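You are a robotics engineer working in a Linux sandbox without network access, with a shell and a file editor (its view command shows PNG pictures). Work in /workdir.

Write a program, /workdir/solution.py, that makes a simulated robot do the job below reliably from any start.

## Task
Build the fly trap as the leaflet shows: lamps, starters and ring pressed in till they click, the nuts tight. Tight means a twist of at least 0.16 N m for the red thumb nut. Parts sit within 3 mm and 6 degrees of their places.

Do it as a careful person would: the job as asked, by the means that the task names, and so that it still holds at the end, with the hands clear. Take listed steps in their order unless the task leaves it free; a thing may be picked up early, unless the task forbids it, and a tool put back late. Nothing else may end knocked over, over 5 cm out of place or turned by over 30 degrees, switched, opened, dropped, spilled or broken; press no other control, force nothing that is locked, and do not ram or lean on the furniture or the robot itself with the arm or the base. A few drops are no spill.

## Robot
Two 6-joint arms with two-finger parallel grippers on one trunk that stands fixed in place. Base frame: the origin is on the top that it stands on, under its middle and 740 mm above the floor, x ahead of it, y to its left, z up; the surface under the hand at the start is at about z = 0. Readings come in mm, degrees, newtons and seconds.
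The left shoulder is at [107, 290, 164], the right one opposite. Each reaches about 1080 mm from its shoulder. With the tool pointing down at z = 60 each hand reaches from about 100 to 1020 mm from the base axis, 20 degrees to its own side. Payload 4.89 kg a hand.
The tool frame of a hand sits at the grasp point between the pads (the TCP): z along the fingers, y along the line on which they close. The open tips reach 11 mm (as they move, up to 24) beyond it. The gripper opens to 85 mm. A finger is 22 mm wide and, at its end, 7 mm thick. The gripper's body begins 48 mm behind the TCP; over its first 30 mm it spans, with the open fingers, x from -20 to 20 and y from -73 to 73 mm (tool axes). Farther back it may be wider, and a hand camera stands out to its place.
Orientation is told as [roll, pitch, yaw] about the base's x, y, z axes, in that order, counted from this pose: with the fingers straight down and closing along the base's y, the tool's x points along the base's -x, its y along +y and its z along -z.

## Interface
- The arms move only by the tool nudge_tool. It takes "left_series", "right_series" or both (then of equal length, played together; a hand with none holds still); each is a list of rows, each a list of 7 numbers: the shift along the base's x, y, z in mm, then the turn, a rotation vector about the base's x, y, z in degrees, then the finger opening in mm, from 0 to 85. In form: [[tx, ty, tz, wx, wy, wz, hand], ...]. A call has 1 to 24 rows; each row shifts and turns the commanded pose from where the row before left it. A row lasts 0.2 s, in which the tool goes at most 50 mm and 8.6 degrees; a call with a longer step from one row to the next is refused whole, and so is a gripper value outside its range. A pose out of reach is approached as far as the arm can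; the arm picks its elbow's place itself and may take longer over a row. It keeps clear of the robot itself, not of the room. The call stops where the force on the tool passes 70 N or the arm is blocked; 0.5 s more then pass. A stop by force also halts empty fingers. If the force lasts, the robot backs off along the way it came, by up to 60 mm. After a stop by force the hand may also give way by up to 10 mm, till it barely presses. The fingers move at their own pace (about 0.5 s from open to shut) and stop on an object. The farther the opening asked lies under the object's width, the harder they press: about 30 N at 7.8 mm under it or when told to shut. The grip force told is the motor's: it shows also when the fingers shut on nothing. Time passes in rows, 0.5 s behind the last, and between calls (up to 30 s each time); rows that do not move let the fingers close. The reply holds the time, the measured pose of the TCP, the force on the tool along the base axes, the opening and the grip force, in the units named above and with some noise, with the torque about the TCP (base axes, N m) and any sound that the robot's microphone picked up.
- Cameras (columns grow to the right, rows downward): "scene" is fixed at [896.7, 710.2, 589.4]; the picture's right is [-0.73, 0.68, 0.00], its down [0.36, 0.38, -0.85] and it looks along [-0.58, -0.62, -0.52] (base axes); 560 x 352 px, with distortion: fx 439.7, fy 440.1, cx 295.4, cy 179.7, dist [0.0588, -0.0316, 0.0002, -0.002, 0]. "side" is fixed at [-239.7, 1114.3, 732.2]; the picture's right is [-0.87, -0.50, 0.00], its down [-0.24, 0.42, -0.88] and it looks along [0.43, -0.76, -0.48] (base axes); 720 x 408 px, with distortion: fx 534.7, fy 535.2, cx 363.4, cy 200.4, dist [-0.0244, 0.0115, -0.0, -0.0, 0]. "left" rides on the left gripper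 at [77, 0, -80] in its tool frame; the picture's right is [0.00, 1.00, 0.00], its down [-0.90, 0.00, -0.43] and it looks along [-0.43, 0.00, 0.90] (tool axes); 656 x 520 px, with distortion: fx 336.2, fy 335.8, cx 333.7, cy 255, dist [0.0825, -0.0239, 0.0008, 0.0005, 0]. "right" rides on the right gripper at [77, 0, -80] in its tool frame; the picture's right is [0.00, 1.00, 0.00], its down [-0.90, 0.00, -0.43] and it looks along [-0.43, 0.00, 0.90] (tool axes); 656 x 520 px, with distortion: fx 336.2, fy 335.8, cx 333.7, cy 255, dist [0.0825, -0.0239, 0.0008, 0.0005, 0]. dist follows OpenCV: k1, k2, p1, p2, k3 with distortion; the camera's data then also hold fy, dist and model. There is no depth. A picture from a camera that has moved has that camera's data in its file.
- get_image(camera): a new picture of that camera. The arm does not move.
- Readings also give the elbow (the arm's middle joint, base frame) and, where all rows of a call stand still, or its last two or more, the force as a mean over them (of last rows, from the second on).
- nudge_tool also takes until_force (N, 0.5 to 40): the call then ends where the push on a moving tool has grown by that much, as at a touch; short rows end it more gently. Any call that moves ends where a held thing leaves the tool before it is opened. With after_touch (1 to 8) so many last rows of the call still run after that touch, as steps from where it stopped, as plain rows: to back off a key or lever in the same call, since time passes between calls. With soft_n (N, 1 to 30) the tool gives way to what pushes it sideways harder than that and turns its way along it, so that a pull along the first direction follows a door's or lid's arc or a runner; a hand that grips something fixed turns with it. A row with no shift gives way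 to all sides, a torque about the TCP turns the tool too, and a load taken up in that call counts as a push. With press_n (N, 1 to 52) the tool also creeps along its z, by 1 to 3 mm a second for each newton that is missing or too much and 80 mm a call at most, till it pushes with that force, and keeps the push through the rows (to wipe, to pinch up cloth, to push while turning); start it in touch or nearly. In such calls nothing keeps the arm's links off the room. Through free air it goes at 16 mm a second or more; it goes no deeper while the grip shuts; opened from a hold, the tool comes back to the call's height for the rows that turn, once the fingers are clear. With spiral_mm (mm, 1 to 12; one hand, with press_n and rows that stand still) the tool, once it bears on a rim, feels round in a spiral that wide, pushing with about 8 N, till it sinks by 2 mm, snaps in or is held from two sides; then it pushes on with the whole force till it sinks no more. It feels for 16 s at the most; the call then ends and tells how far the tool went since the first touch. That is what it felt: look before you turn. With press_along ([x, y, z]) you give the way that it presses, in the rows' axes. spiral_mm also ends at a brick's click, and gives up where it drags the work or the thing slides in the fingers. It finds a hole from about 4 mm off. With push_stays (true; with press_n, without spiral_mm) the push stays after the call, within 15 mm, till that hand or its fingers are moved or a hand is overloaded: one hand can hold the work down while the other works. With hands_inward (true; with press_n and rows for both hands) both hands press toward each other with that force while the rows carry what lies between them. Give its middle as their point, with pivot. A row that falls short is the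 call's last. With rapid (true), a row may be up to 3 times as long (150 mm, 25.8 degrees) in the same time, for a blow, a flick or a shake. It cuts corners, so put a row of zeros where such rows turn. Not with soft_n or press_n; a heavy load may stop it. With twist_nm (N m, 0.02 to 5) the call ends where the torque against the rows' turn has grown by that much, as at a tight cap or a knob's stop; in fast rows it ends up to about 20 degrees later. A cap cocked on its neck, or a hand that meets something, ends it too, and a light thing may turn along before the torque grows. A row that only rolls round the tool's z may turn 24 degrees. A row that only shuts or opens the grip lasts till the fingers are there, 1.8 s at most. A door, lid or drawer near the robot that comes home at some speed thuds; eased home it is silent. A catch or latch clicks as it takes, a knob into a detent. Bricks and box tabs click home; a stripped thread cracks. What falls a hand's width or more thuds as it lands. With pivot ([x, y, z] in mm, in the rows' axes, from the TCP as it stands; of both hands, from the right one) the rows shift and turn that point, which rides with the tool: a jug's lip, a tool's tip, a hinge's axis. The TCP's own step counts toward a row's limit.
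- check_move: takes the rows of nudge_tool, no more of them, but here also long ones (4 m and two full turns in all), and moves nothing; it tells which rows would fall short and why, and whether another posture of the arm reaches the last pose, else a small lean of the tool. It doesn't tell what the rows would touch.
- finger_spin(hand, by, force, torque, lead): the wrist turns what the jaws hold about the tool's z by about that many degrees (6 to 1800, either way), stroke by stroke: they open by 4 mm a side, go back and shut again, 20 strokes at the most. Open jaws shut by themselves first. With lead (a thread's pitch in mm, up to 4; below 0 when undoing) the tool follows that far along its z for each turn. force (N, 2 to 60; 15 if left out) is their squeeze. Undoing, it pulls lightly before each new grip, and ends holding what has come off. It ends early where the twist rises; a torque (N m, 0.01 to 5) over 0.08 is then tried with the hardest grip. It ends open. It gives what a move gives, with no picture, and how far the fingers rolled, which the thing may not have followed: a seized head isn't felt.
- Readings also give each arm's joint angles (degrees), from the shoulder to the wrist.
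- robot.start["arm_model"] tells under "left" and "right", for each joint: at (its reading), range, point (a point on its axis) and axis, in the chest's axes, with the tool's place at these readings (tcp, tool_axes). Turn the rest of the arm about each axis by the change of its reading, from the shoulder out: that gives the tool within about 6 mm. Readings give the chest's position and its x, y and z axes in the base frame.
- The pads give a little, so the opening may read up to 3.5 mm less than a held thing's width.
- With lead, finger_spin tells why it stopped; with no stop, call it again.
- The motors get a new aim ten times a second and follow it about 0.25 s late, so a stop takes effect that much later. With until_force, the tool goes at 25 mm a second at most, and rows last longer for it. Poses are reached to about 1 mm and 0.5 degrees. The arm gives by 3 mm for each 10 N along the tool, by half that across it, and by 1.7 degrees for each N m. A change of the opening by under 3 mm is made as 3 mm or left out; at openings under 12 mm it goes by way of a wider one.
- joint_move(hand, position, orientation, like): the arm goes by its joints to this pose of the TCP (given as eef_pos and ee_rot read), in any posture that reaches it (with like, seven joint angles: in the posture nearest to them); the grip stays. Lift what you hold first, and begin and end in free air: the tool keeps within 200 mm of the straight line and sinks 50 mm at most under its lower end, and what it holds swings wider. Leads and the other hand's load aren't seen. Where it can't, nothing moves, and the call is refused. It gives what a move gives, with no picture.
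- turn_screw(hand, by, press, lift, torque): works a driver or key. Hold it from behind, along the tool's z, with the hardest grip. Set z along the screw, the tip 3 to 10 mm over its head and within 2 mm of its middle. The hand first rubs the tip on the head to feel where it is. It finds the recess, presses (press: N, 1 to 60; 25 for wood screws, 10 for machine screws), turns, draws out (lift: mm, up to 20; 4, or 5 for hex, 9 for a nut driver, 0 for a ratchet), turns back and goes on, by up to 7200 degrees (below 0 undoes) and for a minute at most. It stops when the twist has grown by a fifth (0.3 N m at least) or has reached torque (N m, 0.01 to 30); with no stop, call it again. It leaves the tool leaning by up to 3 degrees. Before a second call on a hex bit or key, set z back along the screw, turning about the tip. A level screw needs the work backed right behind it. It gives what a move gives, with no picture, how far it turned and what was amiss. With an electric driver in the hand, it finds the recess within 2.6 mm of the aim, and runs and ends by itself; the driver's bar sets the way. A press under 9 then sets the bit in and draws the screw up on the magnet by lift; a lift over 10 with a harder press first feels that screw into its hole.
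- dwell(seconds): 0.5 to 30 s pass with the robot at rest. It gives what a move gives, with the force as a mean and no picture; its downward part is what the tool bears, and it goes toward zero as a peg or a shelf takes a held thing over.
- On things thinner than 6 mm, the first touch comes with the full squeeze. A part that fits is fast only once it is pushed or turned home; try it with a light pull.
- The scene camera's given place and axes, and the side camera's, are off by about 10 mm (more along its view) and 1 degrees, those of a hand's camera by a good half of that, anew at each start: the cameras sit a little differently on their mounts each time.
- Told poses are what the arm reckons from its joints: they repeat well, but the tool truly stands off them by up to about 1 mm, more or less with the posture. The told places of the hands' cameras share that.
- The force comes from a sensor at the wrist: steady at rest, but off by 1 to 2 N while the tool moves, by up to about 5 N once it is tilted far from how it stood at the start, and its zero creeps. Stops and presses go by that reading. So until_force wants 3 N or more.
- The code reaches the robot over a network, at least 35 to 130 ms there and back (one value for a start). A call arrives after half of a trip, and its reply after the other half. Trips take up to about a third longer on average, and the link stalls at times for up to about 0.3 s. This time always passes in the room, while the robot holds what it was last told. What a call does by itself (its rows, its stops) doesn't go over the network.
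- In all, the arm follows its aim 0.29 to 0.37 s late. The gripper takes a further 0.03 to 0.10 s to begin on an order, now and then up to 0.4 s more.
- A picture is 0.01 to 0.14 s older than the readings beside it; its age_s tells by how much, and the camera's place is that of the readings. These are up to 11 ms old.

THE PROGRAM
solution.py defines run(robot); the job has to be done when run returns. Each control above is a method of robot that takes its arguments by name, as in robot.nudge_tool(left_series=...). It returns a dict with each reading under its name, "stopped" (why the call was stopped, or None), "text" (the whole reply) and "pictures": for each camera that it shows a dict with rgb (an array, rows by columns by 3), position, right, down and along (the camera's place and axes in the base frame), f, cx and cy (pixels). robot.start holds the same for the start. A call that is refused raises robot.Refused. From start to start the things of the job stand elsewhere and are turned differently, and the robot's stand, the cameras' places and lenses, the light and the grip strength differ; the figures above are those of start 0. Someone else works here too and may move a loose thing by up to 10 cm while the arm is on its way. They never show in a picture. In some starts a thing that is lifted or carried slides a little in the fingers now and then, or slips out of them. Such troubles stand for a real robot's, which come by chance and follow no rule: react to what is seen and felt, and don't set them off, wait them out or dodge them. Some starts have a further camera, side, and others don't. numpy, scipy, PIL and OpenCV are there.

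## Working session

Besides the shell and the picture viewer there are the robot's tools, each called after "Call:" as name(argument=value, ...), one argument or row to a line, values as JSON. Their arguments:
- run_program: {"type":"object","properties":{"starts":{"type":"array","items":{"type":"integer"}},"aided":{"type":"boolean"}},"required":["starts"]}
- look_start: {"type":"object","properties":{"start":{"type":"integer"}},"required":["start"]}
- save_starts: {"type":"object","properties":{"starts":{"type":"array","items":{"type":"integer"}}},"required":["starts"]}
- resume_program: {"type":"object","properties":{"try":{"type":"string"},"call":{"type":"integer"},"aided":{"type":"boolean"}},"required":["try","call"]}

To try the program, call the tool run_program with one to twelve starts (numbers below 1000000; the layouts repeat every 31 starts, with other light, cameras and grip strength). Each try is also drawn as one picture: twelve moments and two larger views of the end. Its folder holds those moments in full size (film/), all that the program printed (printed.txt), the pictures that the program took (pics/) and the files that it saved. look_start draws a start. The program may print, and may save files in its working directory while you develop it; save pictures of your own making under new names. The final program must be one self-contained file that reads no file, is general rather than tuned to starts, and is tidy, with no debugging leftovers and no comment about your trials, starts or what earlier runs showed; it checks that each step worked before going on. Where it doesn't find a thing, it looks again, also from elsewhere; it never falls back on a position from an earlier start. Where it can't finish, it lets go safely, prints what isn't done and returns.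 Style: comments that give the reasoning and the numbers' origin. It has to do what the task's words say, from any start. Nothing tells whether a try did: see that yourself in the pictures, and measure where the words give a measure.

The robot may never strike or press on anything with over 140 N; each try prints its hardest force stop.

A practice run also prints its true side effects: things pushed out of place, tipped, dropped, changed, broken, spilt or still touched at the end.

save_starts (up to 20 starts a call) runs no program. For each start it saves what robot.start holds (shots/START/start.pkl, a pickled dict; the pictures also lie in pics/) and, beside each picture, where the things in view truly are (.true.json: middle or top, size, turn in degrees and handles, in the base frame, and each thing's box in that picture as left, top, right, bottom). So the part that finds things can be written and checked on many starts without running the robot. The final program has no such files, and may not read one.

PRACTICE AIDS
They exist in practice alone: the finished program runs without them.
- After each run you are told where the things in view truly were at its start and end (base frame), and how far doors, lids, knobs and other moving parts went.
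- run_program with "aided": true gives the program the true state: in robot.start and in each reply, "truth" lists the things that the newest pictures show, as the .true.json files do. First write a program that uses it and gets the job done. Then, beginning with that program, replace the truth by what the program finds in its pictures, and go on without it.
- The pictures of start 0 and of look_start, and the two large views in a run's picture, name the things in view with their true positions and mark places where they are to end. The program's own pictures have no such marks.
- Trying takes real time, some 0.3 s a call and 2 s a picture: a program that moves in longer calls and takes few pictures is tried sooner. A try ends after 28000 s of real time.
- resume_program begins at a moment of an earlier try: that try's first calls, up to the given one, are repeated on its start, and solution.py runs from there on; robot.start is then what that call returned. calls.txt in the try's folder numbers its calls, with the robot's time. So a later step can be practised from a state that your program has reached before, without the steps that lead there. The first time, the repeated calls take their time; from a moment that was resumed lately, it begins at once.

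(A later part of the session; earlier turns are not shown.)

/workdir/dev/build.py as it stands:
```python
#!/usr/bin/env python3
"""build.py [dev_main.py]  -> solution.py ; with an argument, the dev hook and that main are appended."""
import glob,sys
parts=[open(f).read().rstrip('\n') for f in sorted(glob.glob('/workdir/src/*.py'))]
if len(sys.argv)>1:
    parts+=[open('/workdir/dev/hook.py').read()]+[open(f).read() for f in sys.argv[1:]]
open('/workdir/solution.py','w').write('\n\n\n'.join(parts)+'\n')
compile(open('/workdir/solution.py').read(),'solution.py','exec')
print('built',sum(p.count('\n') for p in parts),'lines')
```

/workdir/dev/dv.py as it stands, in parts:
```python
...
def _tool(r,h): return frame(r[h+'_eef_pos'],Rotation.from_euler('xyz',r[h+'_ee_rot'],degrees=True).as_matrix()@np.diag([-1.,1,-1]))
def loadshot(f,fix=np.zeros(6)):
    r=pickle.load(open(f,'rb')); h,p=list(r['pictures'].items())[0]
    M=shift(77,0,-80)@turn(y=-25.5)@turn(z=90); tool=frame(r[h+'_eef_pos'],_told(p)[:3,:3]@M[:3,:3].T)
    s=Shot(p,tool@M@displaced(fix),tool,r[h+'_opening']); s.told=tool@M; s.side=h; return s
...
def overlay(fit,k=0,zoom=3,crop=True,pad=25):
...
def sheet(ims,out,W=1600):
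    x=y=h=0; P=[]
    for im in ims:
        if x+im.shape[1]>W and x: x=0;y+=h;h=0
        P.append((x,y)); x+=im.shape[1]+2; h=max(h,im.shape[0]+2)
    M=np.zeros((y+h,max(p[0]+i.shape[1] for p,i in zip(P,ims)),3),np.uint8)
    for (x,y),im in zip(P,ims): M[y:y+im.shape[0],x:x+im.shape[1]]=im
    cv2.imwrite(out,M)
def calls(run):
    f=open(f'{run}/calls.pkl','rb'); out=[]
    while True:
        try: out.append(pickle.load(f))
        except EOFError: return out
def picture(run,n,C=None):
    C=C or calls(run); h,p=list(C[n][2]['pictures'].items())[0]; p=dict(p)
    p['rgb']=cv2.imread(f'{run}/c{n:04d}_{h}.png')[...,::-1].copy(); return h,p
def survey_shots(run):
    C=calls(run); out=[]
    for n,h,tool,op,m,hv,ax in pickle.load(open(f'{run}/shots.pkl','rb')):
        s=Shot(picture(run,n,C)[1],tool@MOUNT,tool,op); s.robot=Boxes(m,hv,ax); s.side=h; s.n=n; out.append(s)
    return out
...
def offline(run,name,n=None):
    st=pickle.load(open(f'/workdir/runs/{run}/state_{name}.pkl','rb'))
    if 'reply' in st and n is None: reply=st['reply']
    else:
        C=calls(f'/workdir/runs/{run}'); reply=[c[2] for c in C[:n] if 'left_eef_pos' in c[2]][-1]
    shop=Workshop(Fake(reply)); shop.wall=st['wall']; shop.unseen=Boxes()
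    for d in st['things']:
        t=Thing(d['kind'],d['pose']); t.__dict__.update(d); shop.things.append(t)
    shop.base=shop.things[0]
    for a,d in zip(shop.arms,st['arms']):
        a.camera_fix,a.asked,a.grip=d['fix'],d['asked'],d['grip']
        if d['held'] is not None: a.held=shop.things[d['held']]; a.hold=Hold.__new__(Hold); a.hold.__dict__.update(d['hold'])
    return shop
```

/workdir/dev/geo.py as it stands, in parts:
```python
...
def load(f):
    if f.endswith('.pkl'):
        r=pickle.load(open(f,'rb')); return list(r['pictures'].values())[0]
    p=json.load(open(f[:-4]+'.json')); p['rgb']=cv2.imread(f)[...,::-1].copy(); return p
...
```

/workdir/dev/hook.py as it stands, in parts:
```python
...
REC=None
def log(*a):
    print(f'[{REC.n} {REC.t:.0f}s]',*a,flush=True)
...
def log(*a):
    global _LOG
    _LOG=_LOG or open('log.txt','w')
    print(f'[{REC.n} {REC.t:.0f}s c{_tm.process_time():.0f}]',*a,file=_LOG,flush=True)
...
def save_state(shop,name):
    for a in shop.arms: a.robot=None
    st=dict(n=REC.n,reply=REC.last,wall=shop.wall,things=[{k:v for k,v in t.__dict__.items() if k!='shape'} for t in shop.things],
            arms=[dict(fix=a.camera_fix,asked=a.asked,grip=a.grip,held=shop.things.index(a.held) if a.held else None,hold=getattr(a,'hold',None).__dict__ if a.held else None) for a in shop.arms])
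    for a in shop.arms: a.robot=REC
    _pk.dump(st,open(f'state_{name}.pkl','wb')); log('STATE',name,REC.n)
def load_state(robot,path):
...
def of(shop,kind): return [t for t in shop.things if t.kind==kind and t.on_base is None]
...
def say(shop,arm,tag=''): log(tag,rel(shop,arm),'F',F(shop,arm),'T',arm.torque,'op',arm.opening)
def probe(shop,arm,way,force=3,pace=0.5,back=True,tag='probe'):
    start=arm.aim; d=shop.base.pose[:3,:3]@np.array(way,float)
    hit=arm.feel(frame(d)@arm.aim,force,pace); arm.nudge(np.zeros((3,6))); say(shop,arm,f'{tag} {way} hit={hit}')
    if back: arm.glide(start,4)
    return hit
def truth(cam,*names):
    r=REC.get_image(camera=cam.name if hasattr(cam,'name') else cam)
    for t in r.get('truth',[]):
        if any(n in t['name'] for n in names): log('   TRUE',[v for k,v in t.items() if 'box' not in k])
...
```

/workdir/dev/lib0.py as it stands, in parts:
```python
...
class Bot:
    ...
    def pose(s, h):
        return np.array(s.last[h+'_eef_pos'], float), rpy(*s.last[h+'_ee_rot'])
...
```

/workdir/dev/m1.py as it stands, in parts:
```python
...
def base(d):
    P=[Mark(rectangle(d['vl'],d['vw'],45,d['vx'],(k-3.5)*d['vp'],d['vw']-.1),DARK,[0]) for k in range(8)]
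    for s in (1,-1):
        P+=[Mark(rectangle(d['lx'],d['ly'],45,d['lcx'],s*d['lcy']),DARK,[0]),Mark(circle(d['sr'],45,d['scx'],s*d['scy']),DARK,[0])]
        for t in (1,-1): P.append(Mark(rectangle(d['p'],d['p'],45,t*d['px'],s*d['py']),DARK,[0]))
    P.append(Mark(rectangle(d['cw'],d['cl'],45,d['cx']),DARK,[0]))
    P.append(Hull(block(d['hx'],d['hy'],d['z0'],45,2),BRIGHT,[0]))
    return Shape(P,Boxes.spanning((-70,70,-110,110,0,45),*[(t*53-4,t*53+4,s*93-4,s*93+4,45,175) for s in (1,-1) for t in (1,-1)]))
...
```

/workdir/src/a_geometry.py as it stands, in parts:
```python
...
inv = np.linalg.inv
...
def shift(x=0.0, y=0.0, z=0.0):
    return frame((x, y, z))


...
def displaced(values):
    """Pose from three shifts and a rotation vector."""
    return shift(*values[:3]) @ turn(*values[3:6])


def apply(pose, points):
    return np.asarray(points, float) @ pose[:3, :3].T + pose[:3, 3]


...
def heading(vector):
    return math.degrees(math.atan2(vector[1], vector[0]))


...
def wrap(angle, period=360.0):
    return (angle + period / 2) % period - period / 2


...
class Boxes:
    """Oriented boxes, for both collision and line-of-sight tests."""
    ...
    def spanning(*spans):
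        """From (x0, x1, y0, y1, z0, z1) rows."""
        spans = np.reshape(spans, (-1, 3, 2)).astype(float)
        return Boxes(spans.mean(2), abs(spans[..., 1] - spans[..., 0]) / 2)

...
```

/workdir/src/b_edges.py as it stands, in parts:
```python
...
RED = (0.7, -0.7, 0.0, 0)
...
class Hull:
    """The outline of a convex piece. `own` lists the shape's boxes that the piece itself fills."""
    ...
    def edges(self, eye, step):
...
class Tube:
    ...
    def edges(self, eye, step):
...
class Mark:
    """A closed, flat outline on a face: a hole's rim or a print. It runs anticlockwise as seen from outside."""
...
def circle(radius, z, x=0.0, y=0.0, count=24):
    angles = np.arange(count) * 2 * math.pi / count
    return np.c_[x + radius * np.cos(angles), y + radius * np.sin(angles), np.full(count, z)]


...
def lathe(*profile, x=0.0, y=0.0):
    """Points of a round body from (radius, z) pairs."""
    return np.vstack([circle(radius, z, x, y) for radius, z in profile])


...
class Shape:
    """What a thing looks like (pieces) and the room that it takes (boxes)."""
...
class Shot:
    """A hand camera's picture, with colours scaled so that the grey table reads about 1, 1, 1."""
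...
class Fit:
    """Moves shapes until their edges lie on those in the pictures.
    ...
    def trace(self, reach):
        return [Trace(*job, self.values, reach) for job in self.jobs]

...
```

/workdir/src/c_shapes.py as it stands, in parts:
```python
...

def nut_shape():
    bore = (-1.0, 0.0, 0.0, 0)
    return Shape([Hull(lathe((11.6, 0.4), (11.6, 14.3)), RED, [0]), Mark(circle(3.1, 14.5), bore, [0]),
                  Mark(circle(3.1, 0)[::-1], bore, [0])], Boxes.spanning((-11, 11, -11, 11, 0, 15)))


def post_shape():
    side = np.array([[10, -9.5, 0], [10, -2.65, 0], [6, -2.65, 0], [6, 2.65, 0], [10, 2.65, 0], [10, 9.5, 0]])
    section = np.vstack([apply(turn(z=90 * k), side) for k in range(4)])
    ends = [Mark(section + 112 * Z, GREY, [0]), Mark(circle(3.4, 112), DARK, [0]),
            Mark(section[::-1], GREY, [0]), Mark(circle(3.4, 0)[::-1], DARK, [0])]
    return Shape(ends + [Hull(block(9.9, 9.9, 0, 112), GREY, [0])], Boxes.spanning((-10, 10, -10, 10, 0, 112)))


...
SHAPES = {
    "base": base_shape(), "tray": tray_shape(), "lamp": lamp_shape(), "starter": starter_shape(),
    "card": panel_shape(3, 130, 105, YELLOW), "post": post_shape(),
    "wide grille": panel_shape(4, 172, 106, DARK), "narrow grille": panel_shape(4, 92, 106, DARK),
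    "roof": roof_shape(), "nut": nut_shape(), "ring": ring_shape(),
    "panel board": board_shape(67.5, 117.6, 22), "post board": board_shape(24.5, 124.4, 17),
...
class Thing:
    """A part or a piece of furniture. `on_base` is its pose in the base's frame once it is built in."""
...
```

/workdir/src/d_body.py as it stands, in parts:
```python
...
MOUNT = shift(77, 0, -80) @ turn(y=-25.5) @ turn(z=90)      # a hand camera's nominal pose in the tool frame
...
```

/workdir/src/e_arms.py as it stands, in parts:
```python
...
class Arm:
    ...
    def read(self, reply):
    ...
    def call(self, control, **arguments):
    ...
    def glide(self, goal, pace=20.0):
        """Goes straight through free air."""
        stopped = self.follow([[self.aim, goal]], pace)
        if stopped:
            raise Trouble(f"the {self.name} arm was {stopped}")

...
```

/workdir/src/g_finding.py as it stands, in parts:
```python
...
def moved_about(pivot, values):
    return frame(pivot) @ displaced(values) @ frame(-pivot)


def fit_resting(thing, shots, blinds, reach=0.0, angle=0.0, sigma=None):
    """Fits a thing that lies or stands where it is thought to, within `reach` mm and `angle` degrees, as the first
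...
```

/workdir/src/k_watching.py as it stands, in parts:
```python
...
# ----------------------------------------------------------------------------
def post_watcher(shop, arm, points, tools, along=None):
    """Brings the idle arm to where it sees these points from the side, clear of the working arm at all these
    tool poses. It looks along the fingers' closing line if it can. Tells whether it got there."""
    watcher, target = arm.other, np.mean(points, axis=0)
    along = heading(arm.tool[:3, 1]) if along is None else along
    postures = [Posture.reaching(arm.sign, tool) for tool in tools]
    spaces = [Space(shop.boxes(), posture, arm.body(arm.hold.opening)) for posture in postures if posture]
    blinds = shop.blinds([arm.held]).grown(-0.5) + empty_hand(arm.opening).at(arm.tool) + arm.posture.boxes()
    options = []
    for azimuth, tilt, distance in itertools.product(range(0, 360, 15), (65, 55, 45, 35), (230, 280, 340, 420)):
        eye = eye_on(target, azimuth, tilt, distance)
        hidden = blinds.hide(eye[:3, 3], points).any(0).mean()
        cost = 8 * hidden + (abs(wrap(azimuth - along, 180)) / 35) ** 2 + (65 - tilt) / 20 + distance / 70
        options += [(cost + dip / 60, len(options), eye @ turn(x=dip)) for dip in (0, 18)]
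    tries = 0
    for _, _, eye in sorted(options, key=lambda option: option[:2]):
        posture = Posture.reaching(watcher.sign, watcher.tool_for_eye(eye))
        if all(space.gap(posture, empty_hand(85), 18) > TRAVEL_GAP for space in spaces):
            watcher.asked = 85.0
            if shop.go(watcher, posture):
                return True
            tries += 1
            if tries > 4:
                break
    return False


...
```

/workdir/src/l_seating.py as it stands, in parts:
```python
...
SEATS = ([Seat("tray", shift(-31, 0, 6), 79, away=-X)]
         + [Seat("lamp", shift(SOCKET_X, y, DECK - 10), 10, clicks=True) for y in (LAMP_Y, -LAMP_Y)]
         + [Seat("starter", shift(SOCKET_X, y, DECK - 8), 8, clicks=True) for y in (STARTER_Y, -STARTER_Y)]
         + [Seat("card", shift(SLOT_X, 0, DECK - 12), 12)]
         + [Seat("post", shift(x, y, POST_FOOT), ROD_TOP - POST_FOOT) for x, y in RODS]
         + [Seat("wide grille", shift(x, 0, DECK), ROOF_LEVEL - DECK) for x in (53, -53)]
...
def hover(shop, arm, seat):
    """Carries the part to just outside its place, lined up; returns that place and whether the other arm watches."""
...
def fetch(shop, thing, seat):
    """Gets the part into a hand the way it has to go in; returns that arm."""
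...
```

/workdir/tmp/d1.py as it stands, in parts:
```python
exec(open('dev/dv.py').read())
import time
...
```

View /workdir/tmp/a.jpg

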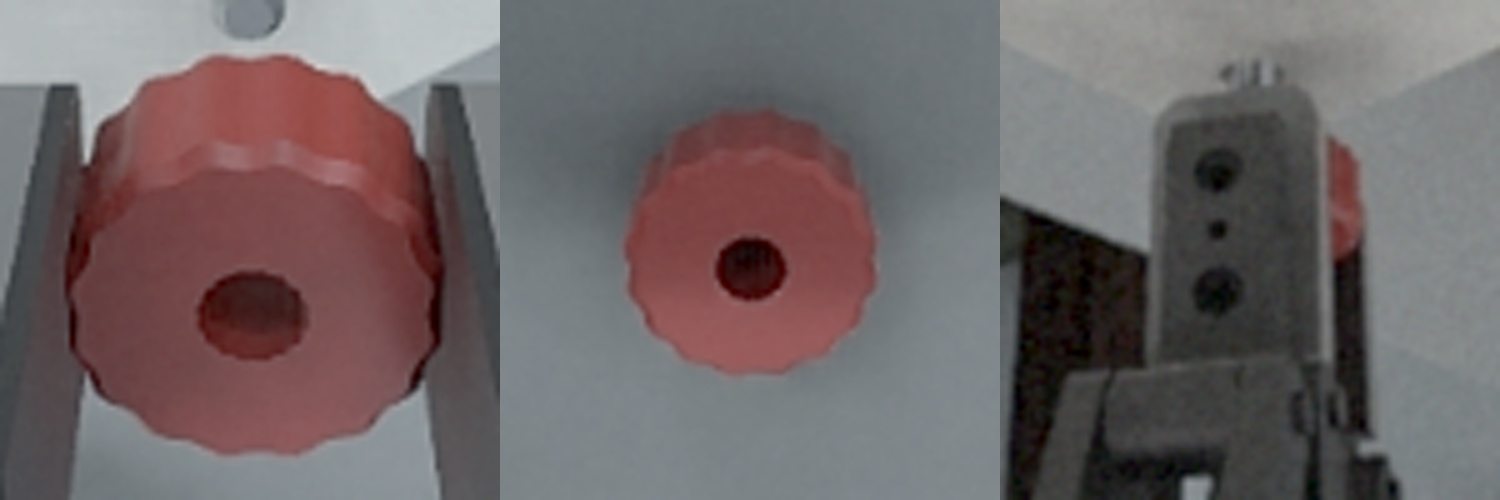

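```bash
cd /workdir && cat > tmp/n1.py <<'EOF'
exec(open('dev/dv.py').read())
run='runs/020_start0'
C=calls(run); off=700
st=pickle.load(open(run+'/state_nut_hover.pkl','rb')); fix=dict(zip(('left','right'),[a['fix'] for a in st['arms']]))
S={}
for n,h,tool,op,m,hv,ax in pickle.load(open(f'{run}/shots.pkl','rb')):
    p=dict(C[n-off][2]['pictures'][h]); p['rgb']=cv2.imread(f'{run}/c{n:04d}_{h}.png')[...,::-1].copy()
    s=Shot(p,tool@MOUNT@displaced(fix[h]),tool,op); s.robot=Boxes(m,hv,ax); S[n]=s
print([ (k,c[0],c[2].get('left_eef_pos')) for k,c in enumerate(C[:10])])
tool=_tool(C[7][2],'left')
def shape(R,c,rb,db):
    bore=(-1.,0,0,0)
    return Shape([Hull(lathe((R-c,0),(R,c),(R,15-c),(R-c,15)),RED,[0]),Mark(circle(rb,15-db),bore,[0])],Boxes.spanning((-11,11,-11,11,0,15)))
ims=[]
for R in (11.5,11.7,11.9):
  for c in (0.6,1.0,1.4,1.8):
    SHAPES['nut']=shape(R,c,3.0,0)
    t=Thing('nut',shift(229.2,-444,0)); f=fit_resting(t,[S[704]],Boxes(),3,0,(5,5,0.01,.01,.01,.01))
    grip=inv(tool)@t.pose; out=[f.share]
    for n in (713,):
        s=S[n]; seen=inv(s.eye)@s.tool; pin=apply(grip,(0,0,8))
        g=Fit([(s,t.shape,lambda v:seen@moved_about(pin,v)@grip,Boxes())],(2,2,2,.01,.01,.01))
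        out+=[g.share,g.values[:3]]
        g2=Fit([(s,t.shape,lambda v:seen@moved_about(pin,v)@grip,Boxes())],(2,2,.01,.01,.01,.01))
        out+=[g2.share,g2.values[:3]]
    print(R,c,t.pose[:3,3],out)
    if (R,c)==(11.7,1.4): sheet([overlay(f,zoom=6),overlay(g,zoom=6),overlay(g2,zoom=6)],'tmp/a.jpg',2200)
EOF
python tmp/n1.py
```

```text
[(0, 'start', [263.7, 0.2, 265.9]), (1, 'nudge_tool', [263.8, 0.2, 266.0]), (2, 'nudge_tool', [229.0, -442.6, 86.5]), (3, 'nudge_tool', [229.3, -442.6, 86.8]), (4, 'get_image', None), (5, 'nudge_tool', [229.2, -444.1, 54.1]), (6, 'nudge_tool', [229.2, -443.8, 26.0]), (7, 'nudge_tool', [229.2, -443.8, 26.0]), (8, 'nudge_tool', [229.2, -443.9, 56.3]), (9, 'nudge_tool', [292.4, -140.6, 299.2])]
11.5 0.6 [ 229.22 -444.2     0.  ] [np.float64(0.810126582278481), np.float64(0.6347826086956522), array([-1.39, -0.04,  1.53]), np.float64(0.4700854700854701), array([0.1 , 0.21, 0.  ])]
11.5 1.0 [ 229.21 -444.28    0.  ] [np.float64(0.782051282051282), np.float64(0.7982456140350878), array([-1.39, -0.02,  1.35]), np.float64(0.5517241379310345), array([-0.11,  0.13,  0.  ])]
11.5 1.4 [ 229.22 -444.32    0.  ] [np.float64(0.7662337662337663), np.float64(0.7876106194690266), array([-1.  , -0.02,  0.69]), np.float64(0.7543859649122807), array([-0.43,  0.08,  0.  ])]
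11.5 1.8 [ 229.25 -444.3     0.  ] [np.float64(0.7368421052631579), np.float64(0.7079646017699115), array([-0.23,  0.02, -0.42]), np.float64(0.7232142857142857), array([-0.56,  0.01, -0.  ])]
11.7 0.6 [ 229.22 -443.89    0.  ] [np.float64(0.8125), np.float64(0.452991452991453), array([-0.8 ,  0.24,  0.94]), np.float64(0.3865546218487395), array([0.19, 0.2 , 0.  ])]
11.7 1.0 [ 229.19 -444.18   -0.  ] [np.float64(0.8481012658227848), np.float64(0.7368421052631579), array([-2.09,  0.05,  2.16]), np.float64(0.3504273504273504), array([-0.12, -0.08,  0.  ])]
11.7 1.4 [ 229.18 -444.3    -0.  ] [np.float64(0.8846153846153846), np.float64(0.7543859649122807), array([-1.42,  0.13,  1.29]), np.float64(0.5130434782608696), array([-0.2,  0.2,  0. ])]
11.7 1.8 [ 229.2  -444.35    0.  ] [np.float64(0.8701298701298701), np.float64(0.7079646017699115), array([-0.8 ,  0.15,  0.37]), np.float64(0.672566371681416), array([-0.5 ,  0.23,  0.  ])]
11.9 0.6 [ 229.2  -443.55   -0.  ] [np.float64(0.6790123456790124), np.float64(0.2916666666666667), array([-0.27,  0.12,  0.34]), np.float64(0.2833333333333333), array([0.04, 0.05, 0.  ])]
11.9 1.0 [ 229.19 -443.76    0.  ] [np.float64(0.75), np.float64(0.3983050847457627), array([-0.48,  0.38,  0.4 ]), np.float64(0.3135593220338983), array([-0.06,  0.31,  0.  ])]
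11.9 1.4 [ 229.16 -444.14   -0.  ] [np.float64(0.7974683544303798), np.float64(0.6666666666666666), array([-2.08,  0.25,  1.97]), np.float64(0.3418803418803419), array([-0.24, -0.1 ,  0.  ])]
11.9 1.8 [ 229.16 -444.31   -0.  ] [np.float64(0.922077922077922), np.float64(0.6548672566371682), array([-1.28,  0.3 ,  0.99]), np.float64(0.4608695652173913), array([-0.35,  0.14,  0.  ])]
```

View /workdir/tmp/a.jpg

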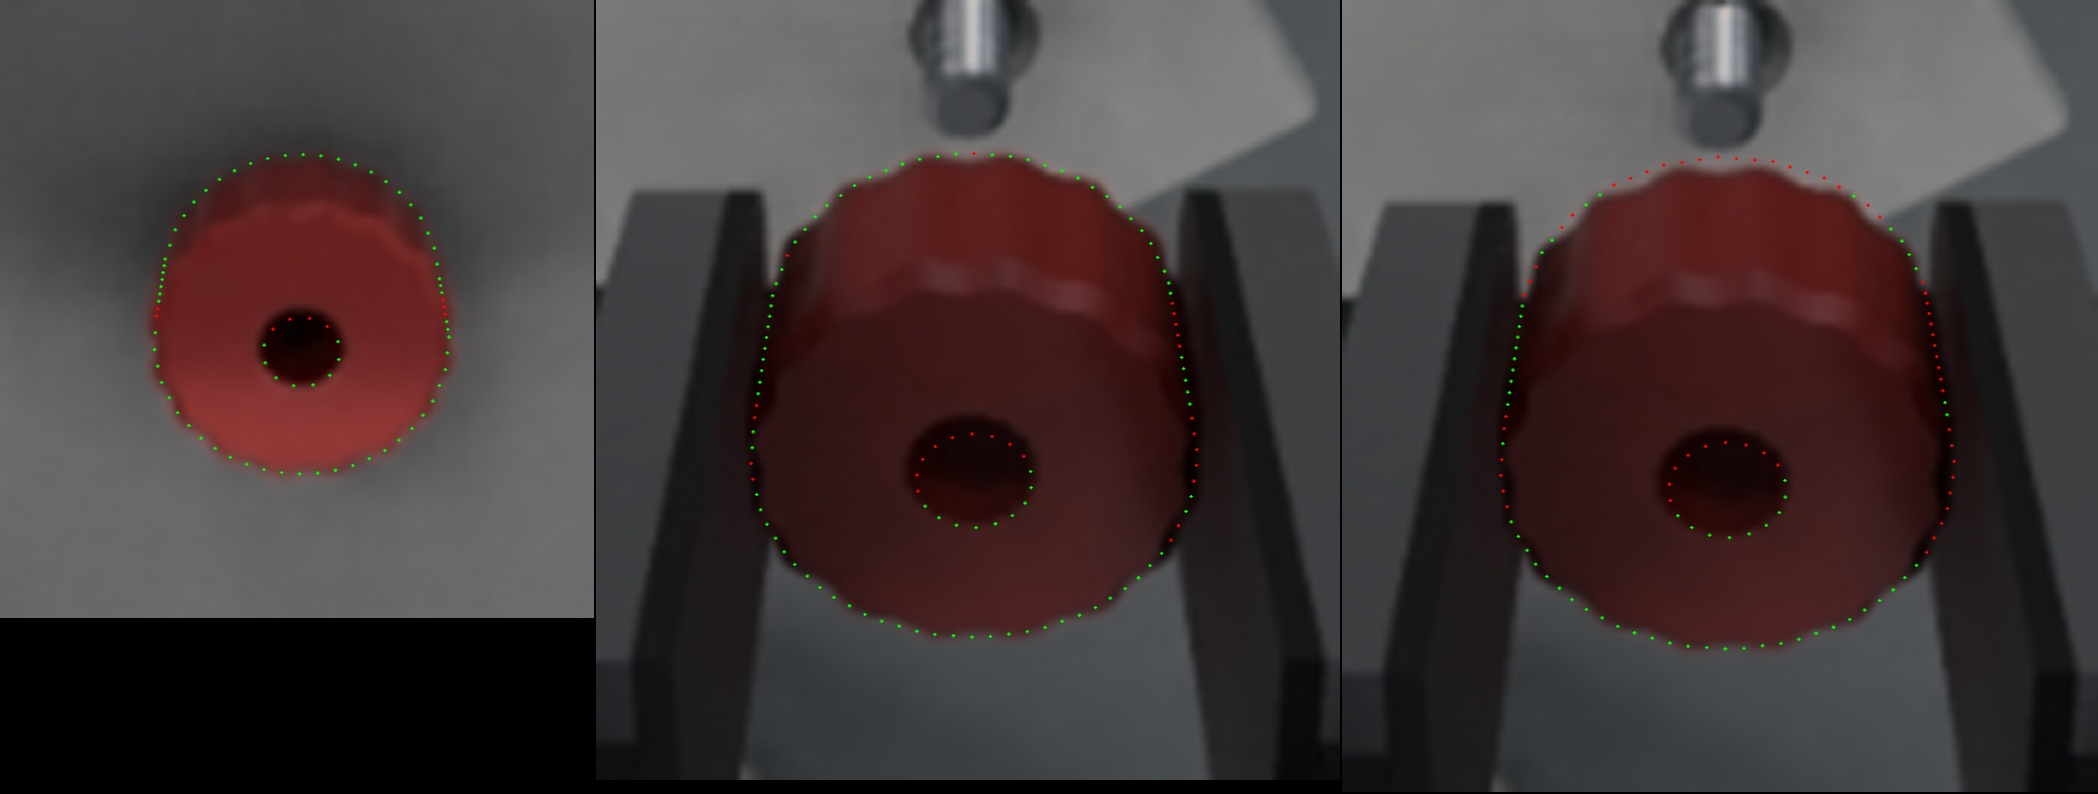

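```bash
cd /workdir && python - <<'EOF'
src=open('tmp/n1.py').read()
exec(src[:src.index('def shape')])
from scipy.optimize import minimize
def shape(R,c0,c1,rb):
    bore=(-1.,0,0,0)
    return Shape([Hull(lathe((R-c0,0),(R,c0),(R,15-c1),(R-c1,15)),RED,[0]),Mark(circle(rb,15),bore,[0])],Boxes.spanning((-11,11,-11,11,0,15)))
def res(f):
    t=f.trace(2.0)[0]; at,w=t.edges(1.3); return (np.minimum(at**2,2)*w).sum()/w.sum()
def cost(p,show=False):
    SHAPES['nut']=shape(*p)
    t=Thing('nut',shift(229.2,-444.3,0)); f=fit_resting(t,[S[704]],Boxes(),0,0,(5,5,0.01,.01,.01,.01))
    grip=inv(tool)@t.pose; s=S[713]; seen=inv(s.eye)@s.tool; pin=apply(grip,(0,0,8))
    g=Fit([(s,t.shape,lambda v:seen@moved_about(pin,v)@grip,Boxes())],(2,2,.01,.01,.01,.01))
    if show:
        g2=Fit([(s,t.shape,lambda v:seen@moved_about(pin,v)@grip,Boxes())],(2,2,2,.01,.01,.01))
        print(p,t.pose[:3,3],f.share,g.share,g.values,g2.values)
    return res(f)+res(g)
r=minimize(cost,[11.6,1.6,1.4,3.4],method='Nelder-Mead',options=dict(initial_simplex=np.array([11.6,1.6,1.4,3.4])+np.vstack([np.zeros(4),np.diag([.15,.5,.5,.2])]),maxfev=150))
print(r.x,r.fun); cost(r.x,True); print(cost([11.6,1.7,1.7,3.4],True))
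EOF
```

```text
[(0, 'start', [263.7, 0.2, 265.9]), (1, 'nudge_tool', [263.8, 0.2, 266.0]), (2, 'nudge_tool', [229.0, -442.6, 86.5]), (3, 'nudge_tool', [229.3, -442.6, 86.8]), (4, 'get_image', None), (5, 'nudge_tool', [229.2, -444.1, 54.1]), (6, 'nudge_tool', [229.2, -443.8, 26.0]), (7, 'nudge_tool', [229.2, -443.8, 26.0]), (8, 'nudge_tool', [229.2, -443.9, 56.3]), (9, 'nudge_tool', [292.4, -140.6, 299.2])]
[11.78  1.62  1.97  3.27] 0.7039823229382547
[11.78  1.62  1.97  3.27] [ 229.18 -444.43    0.  ] 0.9487179487179487 0.6379310344827587 [-0.58  0.26  0.    0.    0.   -0.  ] [-0.97  0.21  0.52  0.   -0.    0.  ]
[11.6, 1.7, 1.7, 3.4] [ 229.21 -444.34    0.  ] 0.8717948717948718 0.6724137931034483 [-0.53  0.12  0.   -0.   -0.   -0.  ] [-0.7   0.08  0.26 -0.   -0.    0.  ]
0.9769265967357297
```

```bash
cd /workdir && python - <<'EOF'
p='src/c_shapes.py'; s=open(p).read()
old=s[s.index("def nut_shape"):s.index("def post_shape")]
new='''def nut_shape():
    bore = (-1.0, 0.0, 0.0, 0)
    return Shape([Hull(lathe((10, 0), (11.7, 1.7), (11.7, 13.3), (10, 15)), RED, [0]), Mark(circle(3.3, 15), bore, [0]),
                  Mark(circle(3.3, 0)[::-1], bore, [0])], Boxes.spanning((-11, 11, -11, 11, 0, 15)))


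'''
s=s.replace(old,new); open(p,'w').write(s)
p='src/k_watching.py'; s=open(p).read()
s=s.replace('''def post_watcher(shop, arm, points, tools, along=None):
    """Brings the idle arm to where it sees these points from the side, clear of the working arm at all these
    tool poses. It looks along the fingers' closing line if it can. Tells whether it got there."""
    watcher, target = arm.other, np.mean(points, axis=0)
    along = heading(arm.tool[:3, 1]) if along is None else along
''','''def post_watcher(shop, arm, points, tools):
    """Brings the idle arm to where it sees these points from the side, clear of the working arm at all these
    tool poses; tells whether it got there. The best view is along the fingers' closing line, across the way
    in which a part can slide, but a nut would be hidden behind a finger from there."""
    watcher, target = arm.other, np.mean(points, axis=0)
    along, best_aside = heading(arm.tool[:3, 1]), 65 if arm.held.kind == "nut" else 0
''')
s=s.replace('''        cost = 8 * hidden + (abs(wrap(azimuth - along, 180)) / 35) ** 2 + (65 - tilt) / 20 + distance / 70
''','''        aside = abs(wrap(azimuth - along, 180))
        cost = 8 * hidden + ((aside - best_aside) / 35) ** 2 + (65 - tilt) / 20 + distance / 70
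''')
open(p,'w').write(s)
EOF
cat > dev/x6.py <<'EOF'
def spin(shop,arm,**kw):
    r=arm.call('finger_spin',hand=arm.name,**kw); arm.aim=arm.tool
    log('TEXT',{k:v for k,v in r.items() if not k.startswith(('left','right','chest','text','pictures','truth','time'))})
    say(shop,arm,f'spin {kw} joints {arm.posture.joints[5]}')
@guarded
def run(robot):
    shop=load_state(robot,'018_start0/state_done14.pkl'); seat=SEATS[15]
    nut=[t for t in of(shop,'nut') if t.pose[1,3]<-400][0]
    arm=fetch(shop,nut,seat)
    place,w=hover(shop,arm,seat); save_state(shop,'nut_hover')
    truth(arm.other,'nut')
    for dx,dy in ((0,0),(3,0),(1.5,0),(0.8,0),(-0.8,0),(-1.5,0),(0,-1.5),(0,-0.8),(0,0.8),(0,1.5),(0,0)):
        arm.glide(shop.base.pose@shift(dx,dy,seat.entry+2)@place@inv(arm.grip),4)
        say(shop,arm,f'at {dx},{dy}')
        probe(shop,arm,(0,0,-12),3.5,0.6,False)
        truth(arm.other,'nut')
        if (dx,dy)==(0,0): save_state(shop,'nut_on')
        arm.glide(shop.base.pose@shift(dx,dy,seat.entry+2)@place@inv(arm.grip),4)
EOF
python dev/build.py dev/x6.py
```

```text
built 1937 lines
```

Call:
resume_program(
  try="018_start0",
  call=700,
  aided=true,
)

```text
start 0: the program ran to its end; ended at 1244 s after 77 calls; force stops 0; side effects: ft nut is still touched; picture: runs/021_start0/film.png
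truly, at the start (base frame, mm): wide grille middle [483.0, 280.0, 59.0], turned -90.0 degrees; narrow grille middle [411.0, 341.0, 59.0], turned -90.0 degrees; wide grille middle [519.0, 280.0, 59.0], turned -90.0 degrees; narrow grille middle [411.0, 219.0, 59.0], turned -90.0 degrees; yellow trap card middle [447.0, 280.0, 59.0], turned -90.0 degrees; grooved post middle [347.0, 362.0, 72.0], turned -96.0 degrees; grooved post middle [343.0, 327.0, 72.0], turned -96.0 degrees; grooved post middle [340.0, 291.0, 72.0], turned -96.0 degrees; grooved post middle [336.0, 255.0, 72.0], turned -96.0 degrees; fly trap roof middle [438.0, -331.0, 12.0], turned -97.0 degrees; orange catch tray middle [183.0, -118.0, 10.0], turned -110.0 degrees; blue lamp middle [382.0, 473.0, 8.0], turned 118.0 degrees; lamp starter middle [241.0, 363.0, 11.0], turned -93.0 degrees; blue lamp middle [607.0, 285.0, 8.0], turned -172.0 degrees; lamp starter middle [535.0, 24.0, 11.0], turned 163.0 degrees; red thumb nut middle [229.0, -443.0, 8.0], turned -57.0 degrees
truly, at the end (base frame, mm): wide grille middle [427.0, 1.0, 98.0], turned -89.0 degrees; narrow grille middle [372.0, 93.0, 98.0], turned 1.0 degrees; wide grille middle [322.0, 0.0, 98.0], turned -89.0 degrees; narrow grille middle [375.0, -92.0, 98.0], turned -179.0 degrees; yellow trap card middle [402.0, 0.0, 86.0], turned -89.0 degrees; grooved post middle [323.0, -93.0, 97.0], turned 91.0 degrees; grooved post middle [320.0, 93.0, 97.0], turned -89.0 degrees; grooved post middle [428.0, -91.0, 97.0], turned 179.0 degrees; grooved post middle [426.0, 94.0, 97.0], turned -179.0 degrees; fly trap roof middle [374.0, 1.0, 165.0], turned 91.0 degrees; orange catch tray middle [330.0, 1.0, 16.0], turned -90.0 degrees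; blue lamp middle [366.0, 28.0, 86.0], turned -89.0 degrees; lamp starter middle [365.0, 67.0, 55.0], turned -178.0 degrees; blue lamp middle [366.0, -26.0, 86.0], turned -89.0 degrees; lamp starter middle [367.0, -65.0, 55.0], turned -179.0 degrees; red thumb nut middle [428.0, 94.0, 179.0], turned 6.0 degrees
```

```bash
cd /workdir && cut -c1-220 runs/021_start0/log.txt
```

```text
[704 1147s c1]     fit_resting < look_again [704] [0.96] 79 [-0.09 -1.16  0.02 -0.    0.    1.22] +- [0.13 0.23 0.38 0.15 0.15 6.2 ]
[708 1154s c1]   picked left 24.0 cost 0.0 F [-0.5  0.6  0.4]
[715 1168s c2]     fit_trap < sight [713] [0.9  0.88 0.   0.   0.   0.  ] 221 [-0.16 -0.17 -0.21  0.01  0.01  0.07] +- [0.17 0.06 0.21 0.05 0.14 0.07]
[715 1168s c2]     fit_trap < sight [715] [0.88 0.94 0.31 0.   0.   0.  ] 382 [ 0.7  -0.31  1.61  0.03 -0.25  0.1 ] +- [0.19 0.17 0.14 0.11 0.05 0.15]
[715 1168s c2]     fit_held < line_up [713, 715] [0.74 0.49] 118 [-0.75  0.05  0.75 -0.   -0.05  0.  ] +- [0.18 0.12 0.21 0.05 1.18 0.15]
[720 1173s c2]     fit_trap < sight [718] [0.91 0.95 1.   0.   0.   0.  ] 188 [ 0.13  0.07 -0.09 -0.   -0.   -0.  ] +- [0.22 0.06 0.18 0.04 0.13 0.07]
[720 1173s c3]     fit_trap < sight [720] [0.87 0.92 0.37 0.   0.   0.  ] 354 [ 0.54 -0.46  1.67  0.05 -0.23  0.08] +- [0.19 0.17 0.14 0.11 0.05 0.15]
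[720 1173s c3]     fit_held < line_up [718, 720] [0.79 0.51] 116 [ 0.09  0.04 -0.07 -0.   -0.16  0.  ] +- [0.19 0.11 0.22 0.05 1.17 0.15]
[721 1174s c3]   hover left watched True [ 53.63  92.52 174.04   0.01  -0.02  60.3 ]
[721 1174s c3] STATE nut_hover 721
[722 1174s c3]    TRUE ['red thumb nut', [428.0, 94.0, 182.0], [24.0, 24.0, 15.0], 5.0, 1, [174.0, 189.0]]
[723 1175s c3] at 0,0 [ 52.94  93.32 172.24   0.01  -0.02  60.3 ] F [-0.4 -0.2  0.7] T [ 0.05 -0.07 -0.04] op 24.0
[725 1180s c3] probe (0, 0, -12) hit=True [ 53.09  92.57 164.14   0.19   0.08  60.2 ] F [0.29 0.38 0.5 ] T [-0.22  0.09 -0.04] op 24.0
[726 1180s c3]    TRUE ['red thumb nut', [428.0, 93.0, 171.0], [24.0, 24.0, 15.0], 6.0, 0, [164.0, 179.0]]
[726 1180s c3] STATE nut_on 726
[728 1183s c3] at 3,0 [ 55.68  93.51 171.65   0.24  -0.01  59.8 ] F [-0.5 -0.2  0.4] T [ 0.05 -0.07 -0.02] op 23.5
[730 1186s c3] probe (0, 0, -12) hit=True [ 55.68  93.41 170.55   0.24  -0.01  59.8 ] F [-0.52 -0.12  0.71] T [ 0.03 -0.08 -0.02] op 23.5
[731 1186s c3]    TRUE ['red thumb nut', [430.0, 94.0, 178.0], [24.0, 24.0, 15.0], 5.0, 0, [170.0, 185.0]]
[733 1188s c3] at 1.5,0 [ 54.72  92.87 172.25  -0.17  -0.13  60.1 ] F [-0.1 -0.3  0.5] T [ 0.06  0.   -0.02] op 23.5
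[735 1192s c3] probe (0, 0, -12) hit=True [ 54.19  93.   168.25   0.05   0.12  60.1 ] F [-2.65  0.69  1.04] T [ 0.03  0.11 -0.03] op 23.5
[736 1192s c3]    TRUE ['red thumb nut', [429.0, 94.0, 176.0], [24.0, 24.0, 15.0], 6.0, 0, [168.0, 183.0]]
[738 1194s c3] at 0.8,0 [ 54.32  92.87 172.25  -0.17  -0.13  60.1 ] F [-1.   0.5  0.6] T [-0.05 -0.13 -0.03] op 23.5
[740 1198s c3] probe (0, 0, -12) hit=True [ 53.53  93.18 167.54  -0.04   0.07  60.1 ] F [-3.32  0.47  1.67] T [0.06 0.06 0.  ] op 23.5
[741 1198s c3]    TRUE ['red thumb nut', [428.0, 94.0, 175.0], [24.0, 24.0, 15.0], 6.0, 0, [167.0, 182.0]]
[743 1200s c3] at -0.8,0 [ 52.81  92.67 172.34  -0.04   0.07  59.6 ] F [ 0.1 -0.6  0.3] T [ 0.09  0.02 -0.03] op 23.5
[745 1205s c3] probe (0, 0, -12) hit=True [ 52.58  93.16 164.24   0.19   0.08  59.6 ] F [-1.7   2.09 -0.05] T [ 0.1  -0.02  0.01] op 23.5
[746 1205s c3]    TRUE ['red thumb nut', [427.0, 94.0, 171.0], [24.0, 24.0, 15.0], 6.0, 0, [164.0, 179.0]]
[748 1207s c3] at -1.5,0 [ 51.86  92.16 172.33   0.19   0.08  60.1 ] F [-0.  -0.   0.2] T [ 0.02  0.   -0.02] op 23.5
[750 1212s c3] probe (0, 0, -12) hit=True [ 52.31  93.11 164.24   0.24  -0.01  60.2 ] F [0.41 2.16 0.62] T [ 0.17 -0.1  -0.01] op 23.5
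[751 1212s c3]    TRUE ['red thumb nut', [427.0, 94.0, 171.0], [24.0, 24.0, 15.0], 6.0, 0, [164.0, 179.0]]
[753 1214s c3] at 0,-1.5 [ 52.87  90.89 172.05  -0.28   0.05  60.1 ] F [-0.7  0.3  0.3] T [-0.05 -0.09  0.  ] op 23.5
[755 1218s c3] probe (0, 0, -12) hit=True [ 52.38  91.29 169.34  -0.28   0.05  60.1 ] F [-0.69  0.77  0.64] T [ 0.02 -0.06 -0.01] op 23.5
[756 1218s c3]    TRUE ['red thumb nut', [427.0, 92.0, 176.0], [24.0, 24.0, 15.0], 6.0, 0, [169.0, 184.0]]
[758 1220s c3] at 0,-0.8 [ 52.99  92.15 172.24   0.23   0.22  60.1 ] F [-0.7 -0.4  0.8] T [ 0.06 -0.1  -0.02] op 23.5
[760 1224s c3] probe (0, 0, -12) hit=True [ 52.71  92.45 167.94   0.23   0.22  60.1 ] F [-0.5   0.6   1.15] T [ 0.06 -0.02 -0.01] op 23.5
[761 1224s c3]    TRUE ['red thumb nut', [427.0, 93.0, 175.0], [24.0, 24.0, 15.0], 6.0, 0, [168.0, 183.0]]
[763 1226s c3] at 0,0.8 [ 53.43  93.47 171.85  -0.11  -0.45  60.1 ] F [ 0.2 -0.5  0. ] T [ 0.1   0.02 -0.03] op 23.5
[765 1231s c3] probe (0, 0, -12) hit=True [ 52.78  93.35 167.25  -0.07  -0.31  60.1 ] F [-0.72  0.07  0.48] T [ 0.03 -0.05 -0.03] op 23.5
[766 1231s c3]    TRUE ['red thumb nut', [427.0, 95.0, 175.0], [24.0, 24.0, 15.0], 6.0, 0, [167.0, 182.0]]
[768 1233s c3] at 0,1.5 [ 53.22  94.41 172.35  -0.18   0.11  59.6 ] F [-0.3  0.3  0.4] T [-0.05 -0.05 -0.04] op 23.5
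[770 1237s c3] probe (0, 0, -12) hit=True [ 52.82  94.27 167.64  -0.24   0.2   59.6 ] F [-1.51 -0.53  0.62] T [ 0.06 -0.16 -0.01] op 23.5
[771 1237s c3]    TRUE ['red thumb nut', [427.0, 95.0, 175.0], [24.0, 24.0, 15.0], 6.0, 0, [167.0, 183.0]]
[773 1239s c3] at 0,0 [ 53.52  93.88 171.75   0.02  -0.26  60.1 ] F [-0.5  0.4  0.1] T [-0.05 -0.06 -0.02] op 23.5
[775 1243s c3] probe (0, 0, -12) hit=True [ 53.1   93.2  168.84   0.11  -0.2   60.1 ] F [-0.92  0.56  0.39] T [-0.05 -0.12 -0.02] op 23.5
[776 1243s c3]    TRUE ['red thumb nut', [428.0, 94.0, 176.0], [24.0, 24.0, 15.0], 6.0, 0, [169.0, 184.0]]
[776 1243s c3] STATE nut_on 776
```

```bash
cd /workdir && cat > dev/x6.py <<'EOF'
def spin(shop,arm,**kw):
    r=arm.call('finger_spin',hand=arm.name,**kw); arm.aim=arm.tool
    log('TEXT',{k:v for k,v in r.items() if not k.startswith(('left','right','chest','text','pictures','truth','time'))})
    say(shop,arm,f'spin {kw} joints {arm.posture.joints[5]}')
@guarded
def run(robot):
    shop=load_state(robot,'021_start0/state_nut_hover.pkl'); seat=SEATS[15]; arm=shop.left; REC.n=726
    spin(shop,arm,by=360,lead=1.0,force=15); truth(arm.other,'nut','roof')
    for k in range(3):
        spin(shop,arm,by=1800,lead=1.0,force=15,torque=0.25); truth(arm.other,'nut','roof')
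    save_state(shop,'nut_tight')
EOF
python dev/build.py dev/x6.py
```

```text
built 1930 lines
```

Call:
resume_program(
  try="021_start0",
  call=726,
  aided=true,
)

```text
start 0: the program ran to its end; ended at 1350 s after 8 calls; force stops 0; side effects: none; picture: runs/022_start0/film.png
truly, at the start (base frame, mm): wide grille middle [483.0, 280.0, 59.0], turned -90.0 degrees; narrow grille middle [411.0, 341.0, 59.0], turned -90.0 degrees; wide grille middle [519.0, 280.0, 59.0], turned -90.0 degrees; narrow grille middle [411.0, 219.0, 59.0], turned -90.0 degrees; yellow trap card middle [447.0, 280.0, 59.0], turned -90.0 degrees; grooved post middle [347.0, 362.0, 72.0], turned -96.0 degrees; grooved post middle [343.0, 327.0, 72.0], turned -96.0 degrees; grooved post middle [340.0, 291.0, 72.0], turned -96.0 degrees; grooved post middle [336.0, 255.0, 72.0], turned -96.0 degrees; fly trap roof middle [438.0, -331.0, 12.0], turned -97.0 degrees; orange catch tray middle [183.0, -118.0, 10.0], turned -110.0 degrees; blue lamp middle [382.0, 473.0, 8.0], turned 118.0 degrees; lamp starter middle [241.0, 363.0, 11.0], turned -93.0 degrees; blue lamp middle [607.0, 285.0, 8.0], turned -172.0 degrees; lamp starter middle [535.0, 24.0, 11.0], turned 163.0 degrees; red thumb nut middle [229.0, -443.0, 8.0], turned -57.0 degrees
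truly, at the end (base frame, mm): wide grille middle [428.0, 1.0, 98.0], turned -90.0 degrees; narrow grille middle [374.0, 93.0, 98.0], turned 0.0 degrees; wide grille middle [323.0, 0.0, 98.0], turned -90.0 degrees; narrow grille middle [375.0, -92.0, 98.0], turned -179.0 degrees; yellow trap card middle [403.0, 0.0, 86.0], turned -90.0 degrees; grooved post middle [323.0, -93.0, 97.0], turned 91.0 degrees; grooved post middle [321.0, 93.0, 97.0], turned -89.0 degrees; grooved post middle [428.0, -92.0, 97.0], turned 179.0 degrees; grooved post middle [427.0, 94.0, 97.0], turned -179.0 degrees; fly trap roof middle [375.0, 1.0, 165.0], turned 90.0 degrees; orange catch tray middle [331.0, 1.0, 16.0], turned -90.0 degrees; blue lamp middle [366.0, 28.0, 86.0], turned -90.0 degrees; lamp starter middle [366.0, 67.0, 55.0], turned -178.0 degrees; blue lamp middle [367.0, -26.0, 86.0], turned -90.0 degrees; lamp starter middle [367.0, -65.0, 55.0], turned -179.0 degrees; red thumb nut middle [427.0, 94.0, 165.0], turned -20.0 degrees
```

```bash
cd /workdir && cut -c1-320 runs/022_start0/log.txt | grep -v '  > '
```

```text
[727 1209s c1] TEXT {'stopped': None, 'fingers rolled': 360.0, 'strokes': 4}
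[727 1209s c1] spin {'by': 360, 'lead': 1.0, 'force': 15} joints -4.1 [ 52.3   93.12 162.53   0.3    0.51  60.31] F [-0.42  0.29  0.58] T [-0.04 -0.07 -0.02] op 36.5
[728 1209s c1]    TRUE ['fly trap roof', [375.0, 1.0, 165.0], [224.0, 144.0, 23.0], 90.0, 0, [153.0, 176.0]]
[728 1209s c1]    TRUE ['red thumb nut', [427.0, 93.0, 170.0], [24.0, 24.0, 15.0], 8.0, 0, [163.0, 178.0]]
[729 1272s c1] TEXT {'stopped': None, 'fingers rolled': 1050.0, 'strokes': 7}
[729 1272s c1] spin {'by': 1800, 'lead': 1.0, 'force': 15, 'torque': 0.25} joints -154.3 [ 50.53  93.59 159.25   0.18   0.93 -90.3 ] F [-0.52 -0.01  0.37] T [ 0.03 -0.09 -0.03] op 35.1
[730 1272s c1]    TRUE ['fly trap roof', [375.0, 1.0, 165.0], [224.0, 144.0, 23.0], 90.0, 0, [153.0, 176.0]]
[730 1272s c1]    TRUE ['red thumb nut', [427.0, 94.0, 168.0], [24.0, 24.0, 15.0], 43.0, 0, [160.0, 175.0]]
[731 1337s c1] TEXT {'stopped': 'the twist at the wrist rose to the torque asked for', 'fingers rolled': 767.0, 'strokes': 7}
[731 1337s c1] spin {'by': 1800, 'lead': 1.0, 'force': 15, 'torque': 0.25} joints 23.6 [ 52.27  94.17 156.44   1.23  -0.38  87.79] F [-0.26  0.03  0.28] T [ 0.02 -0.03 -0.02] op 35.1
[732 1337s c1]    TRUE ['fly trap roof', [375.0, 1.0, 165.0], [224.0, 144.0, 23.0], 90.0, 0, [153.0, 176.0]]
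[732 1337s c1]    TRUE ['red thumb nut', [427.0, 94.0, 165.0], [24.0, 24.0, 15.0], -17.0, 0, [158.0, 173.0]]
[733 1349s c1] TEXT {'stopped': 'the twist at the wrist rose to the torque asked for', 'fingers rolled': 0.0, 'strokes': 2}
[733 1349s c1] spin {'by': 1800, 'lead': 1.0, 'force': 15, 'torque': 0.25} joints 21.0 [ 52.26  93.97 156.13   0.77   0.07  85.4 ] F [-0.99 -0.11  0.79] T [ 0.02 -0.19 -0.03] op 35.1
[734 1349s c1]    TRUE ['fly trap roof', [375.0, 1.0, 165.0], [224.0, 144.0, 23.0], 90.0, 0, [153.0, 176.0]]
[734 1349s c1]    TRUE ['red thumb nut', [427.0, 94.0, 165.0], [24.0, 24.0, 15.0], -20.0, 0, [158.0, 173.0]]
[734 1349s c1] STATE nut_tight 734
```

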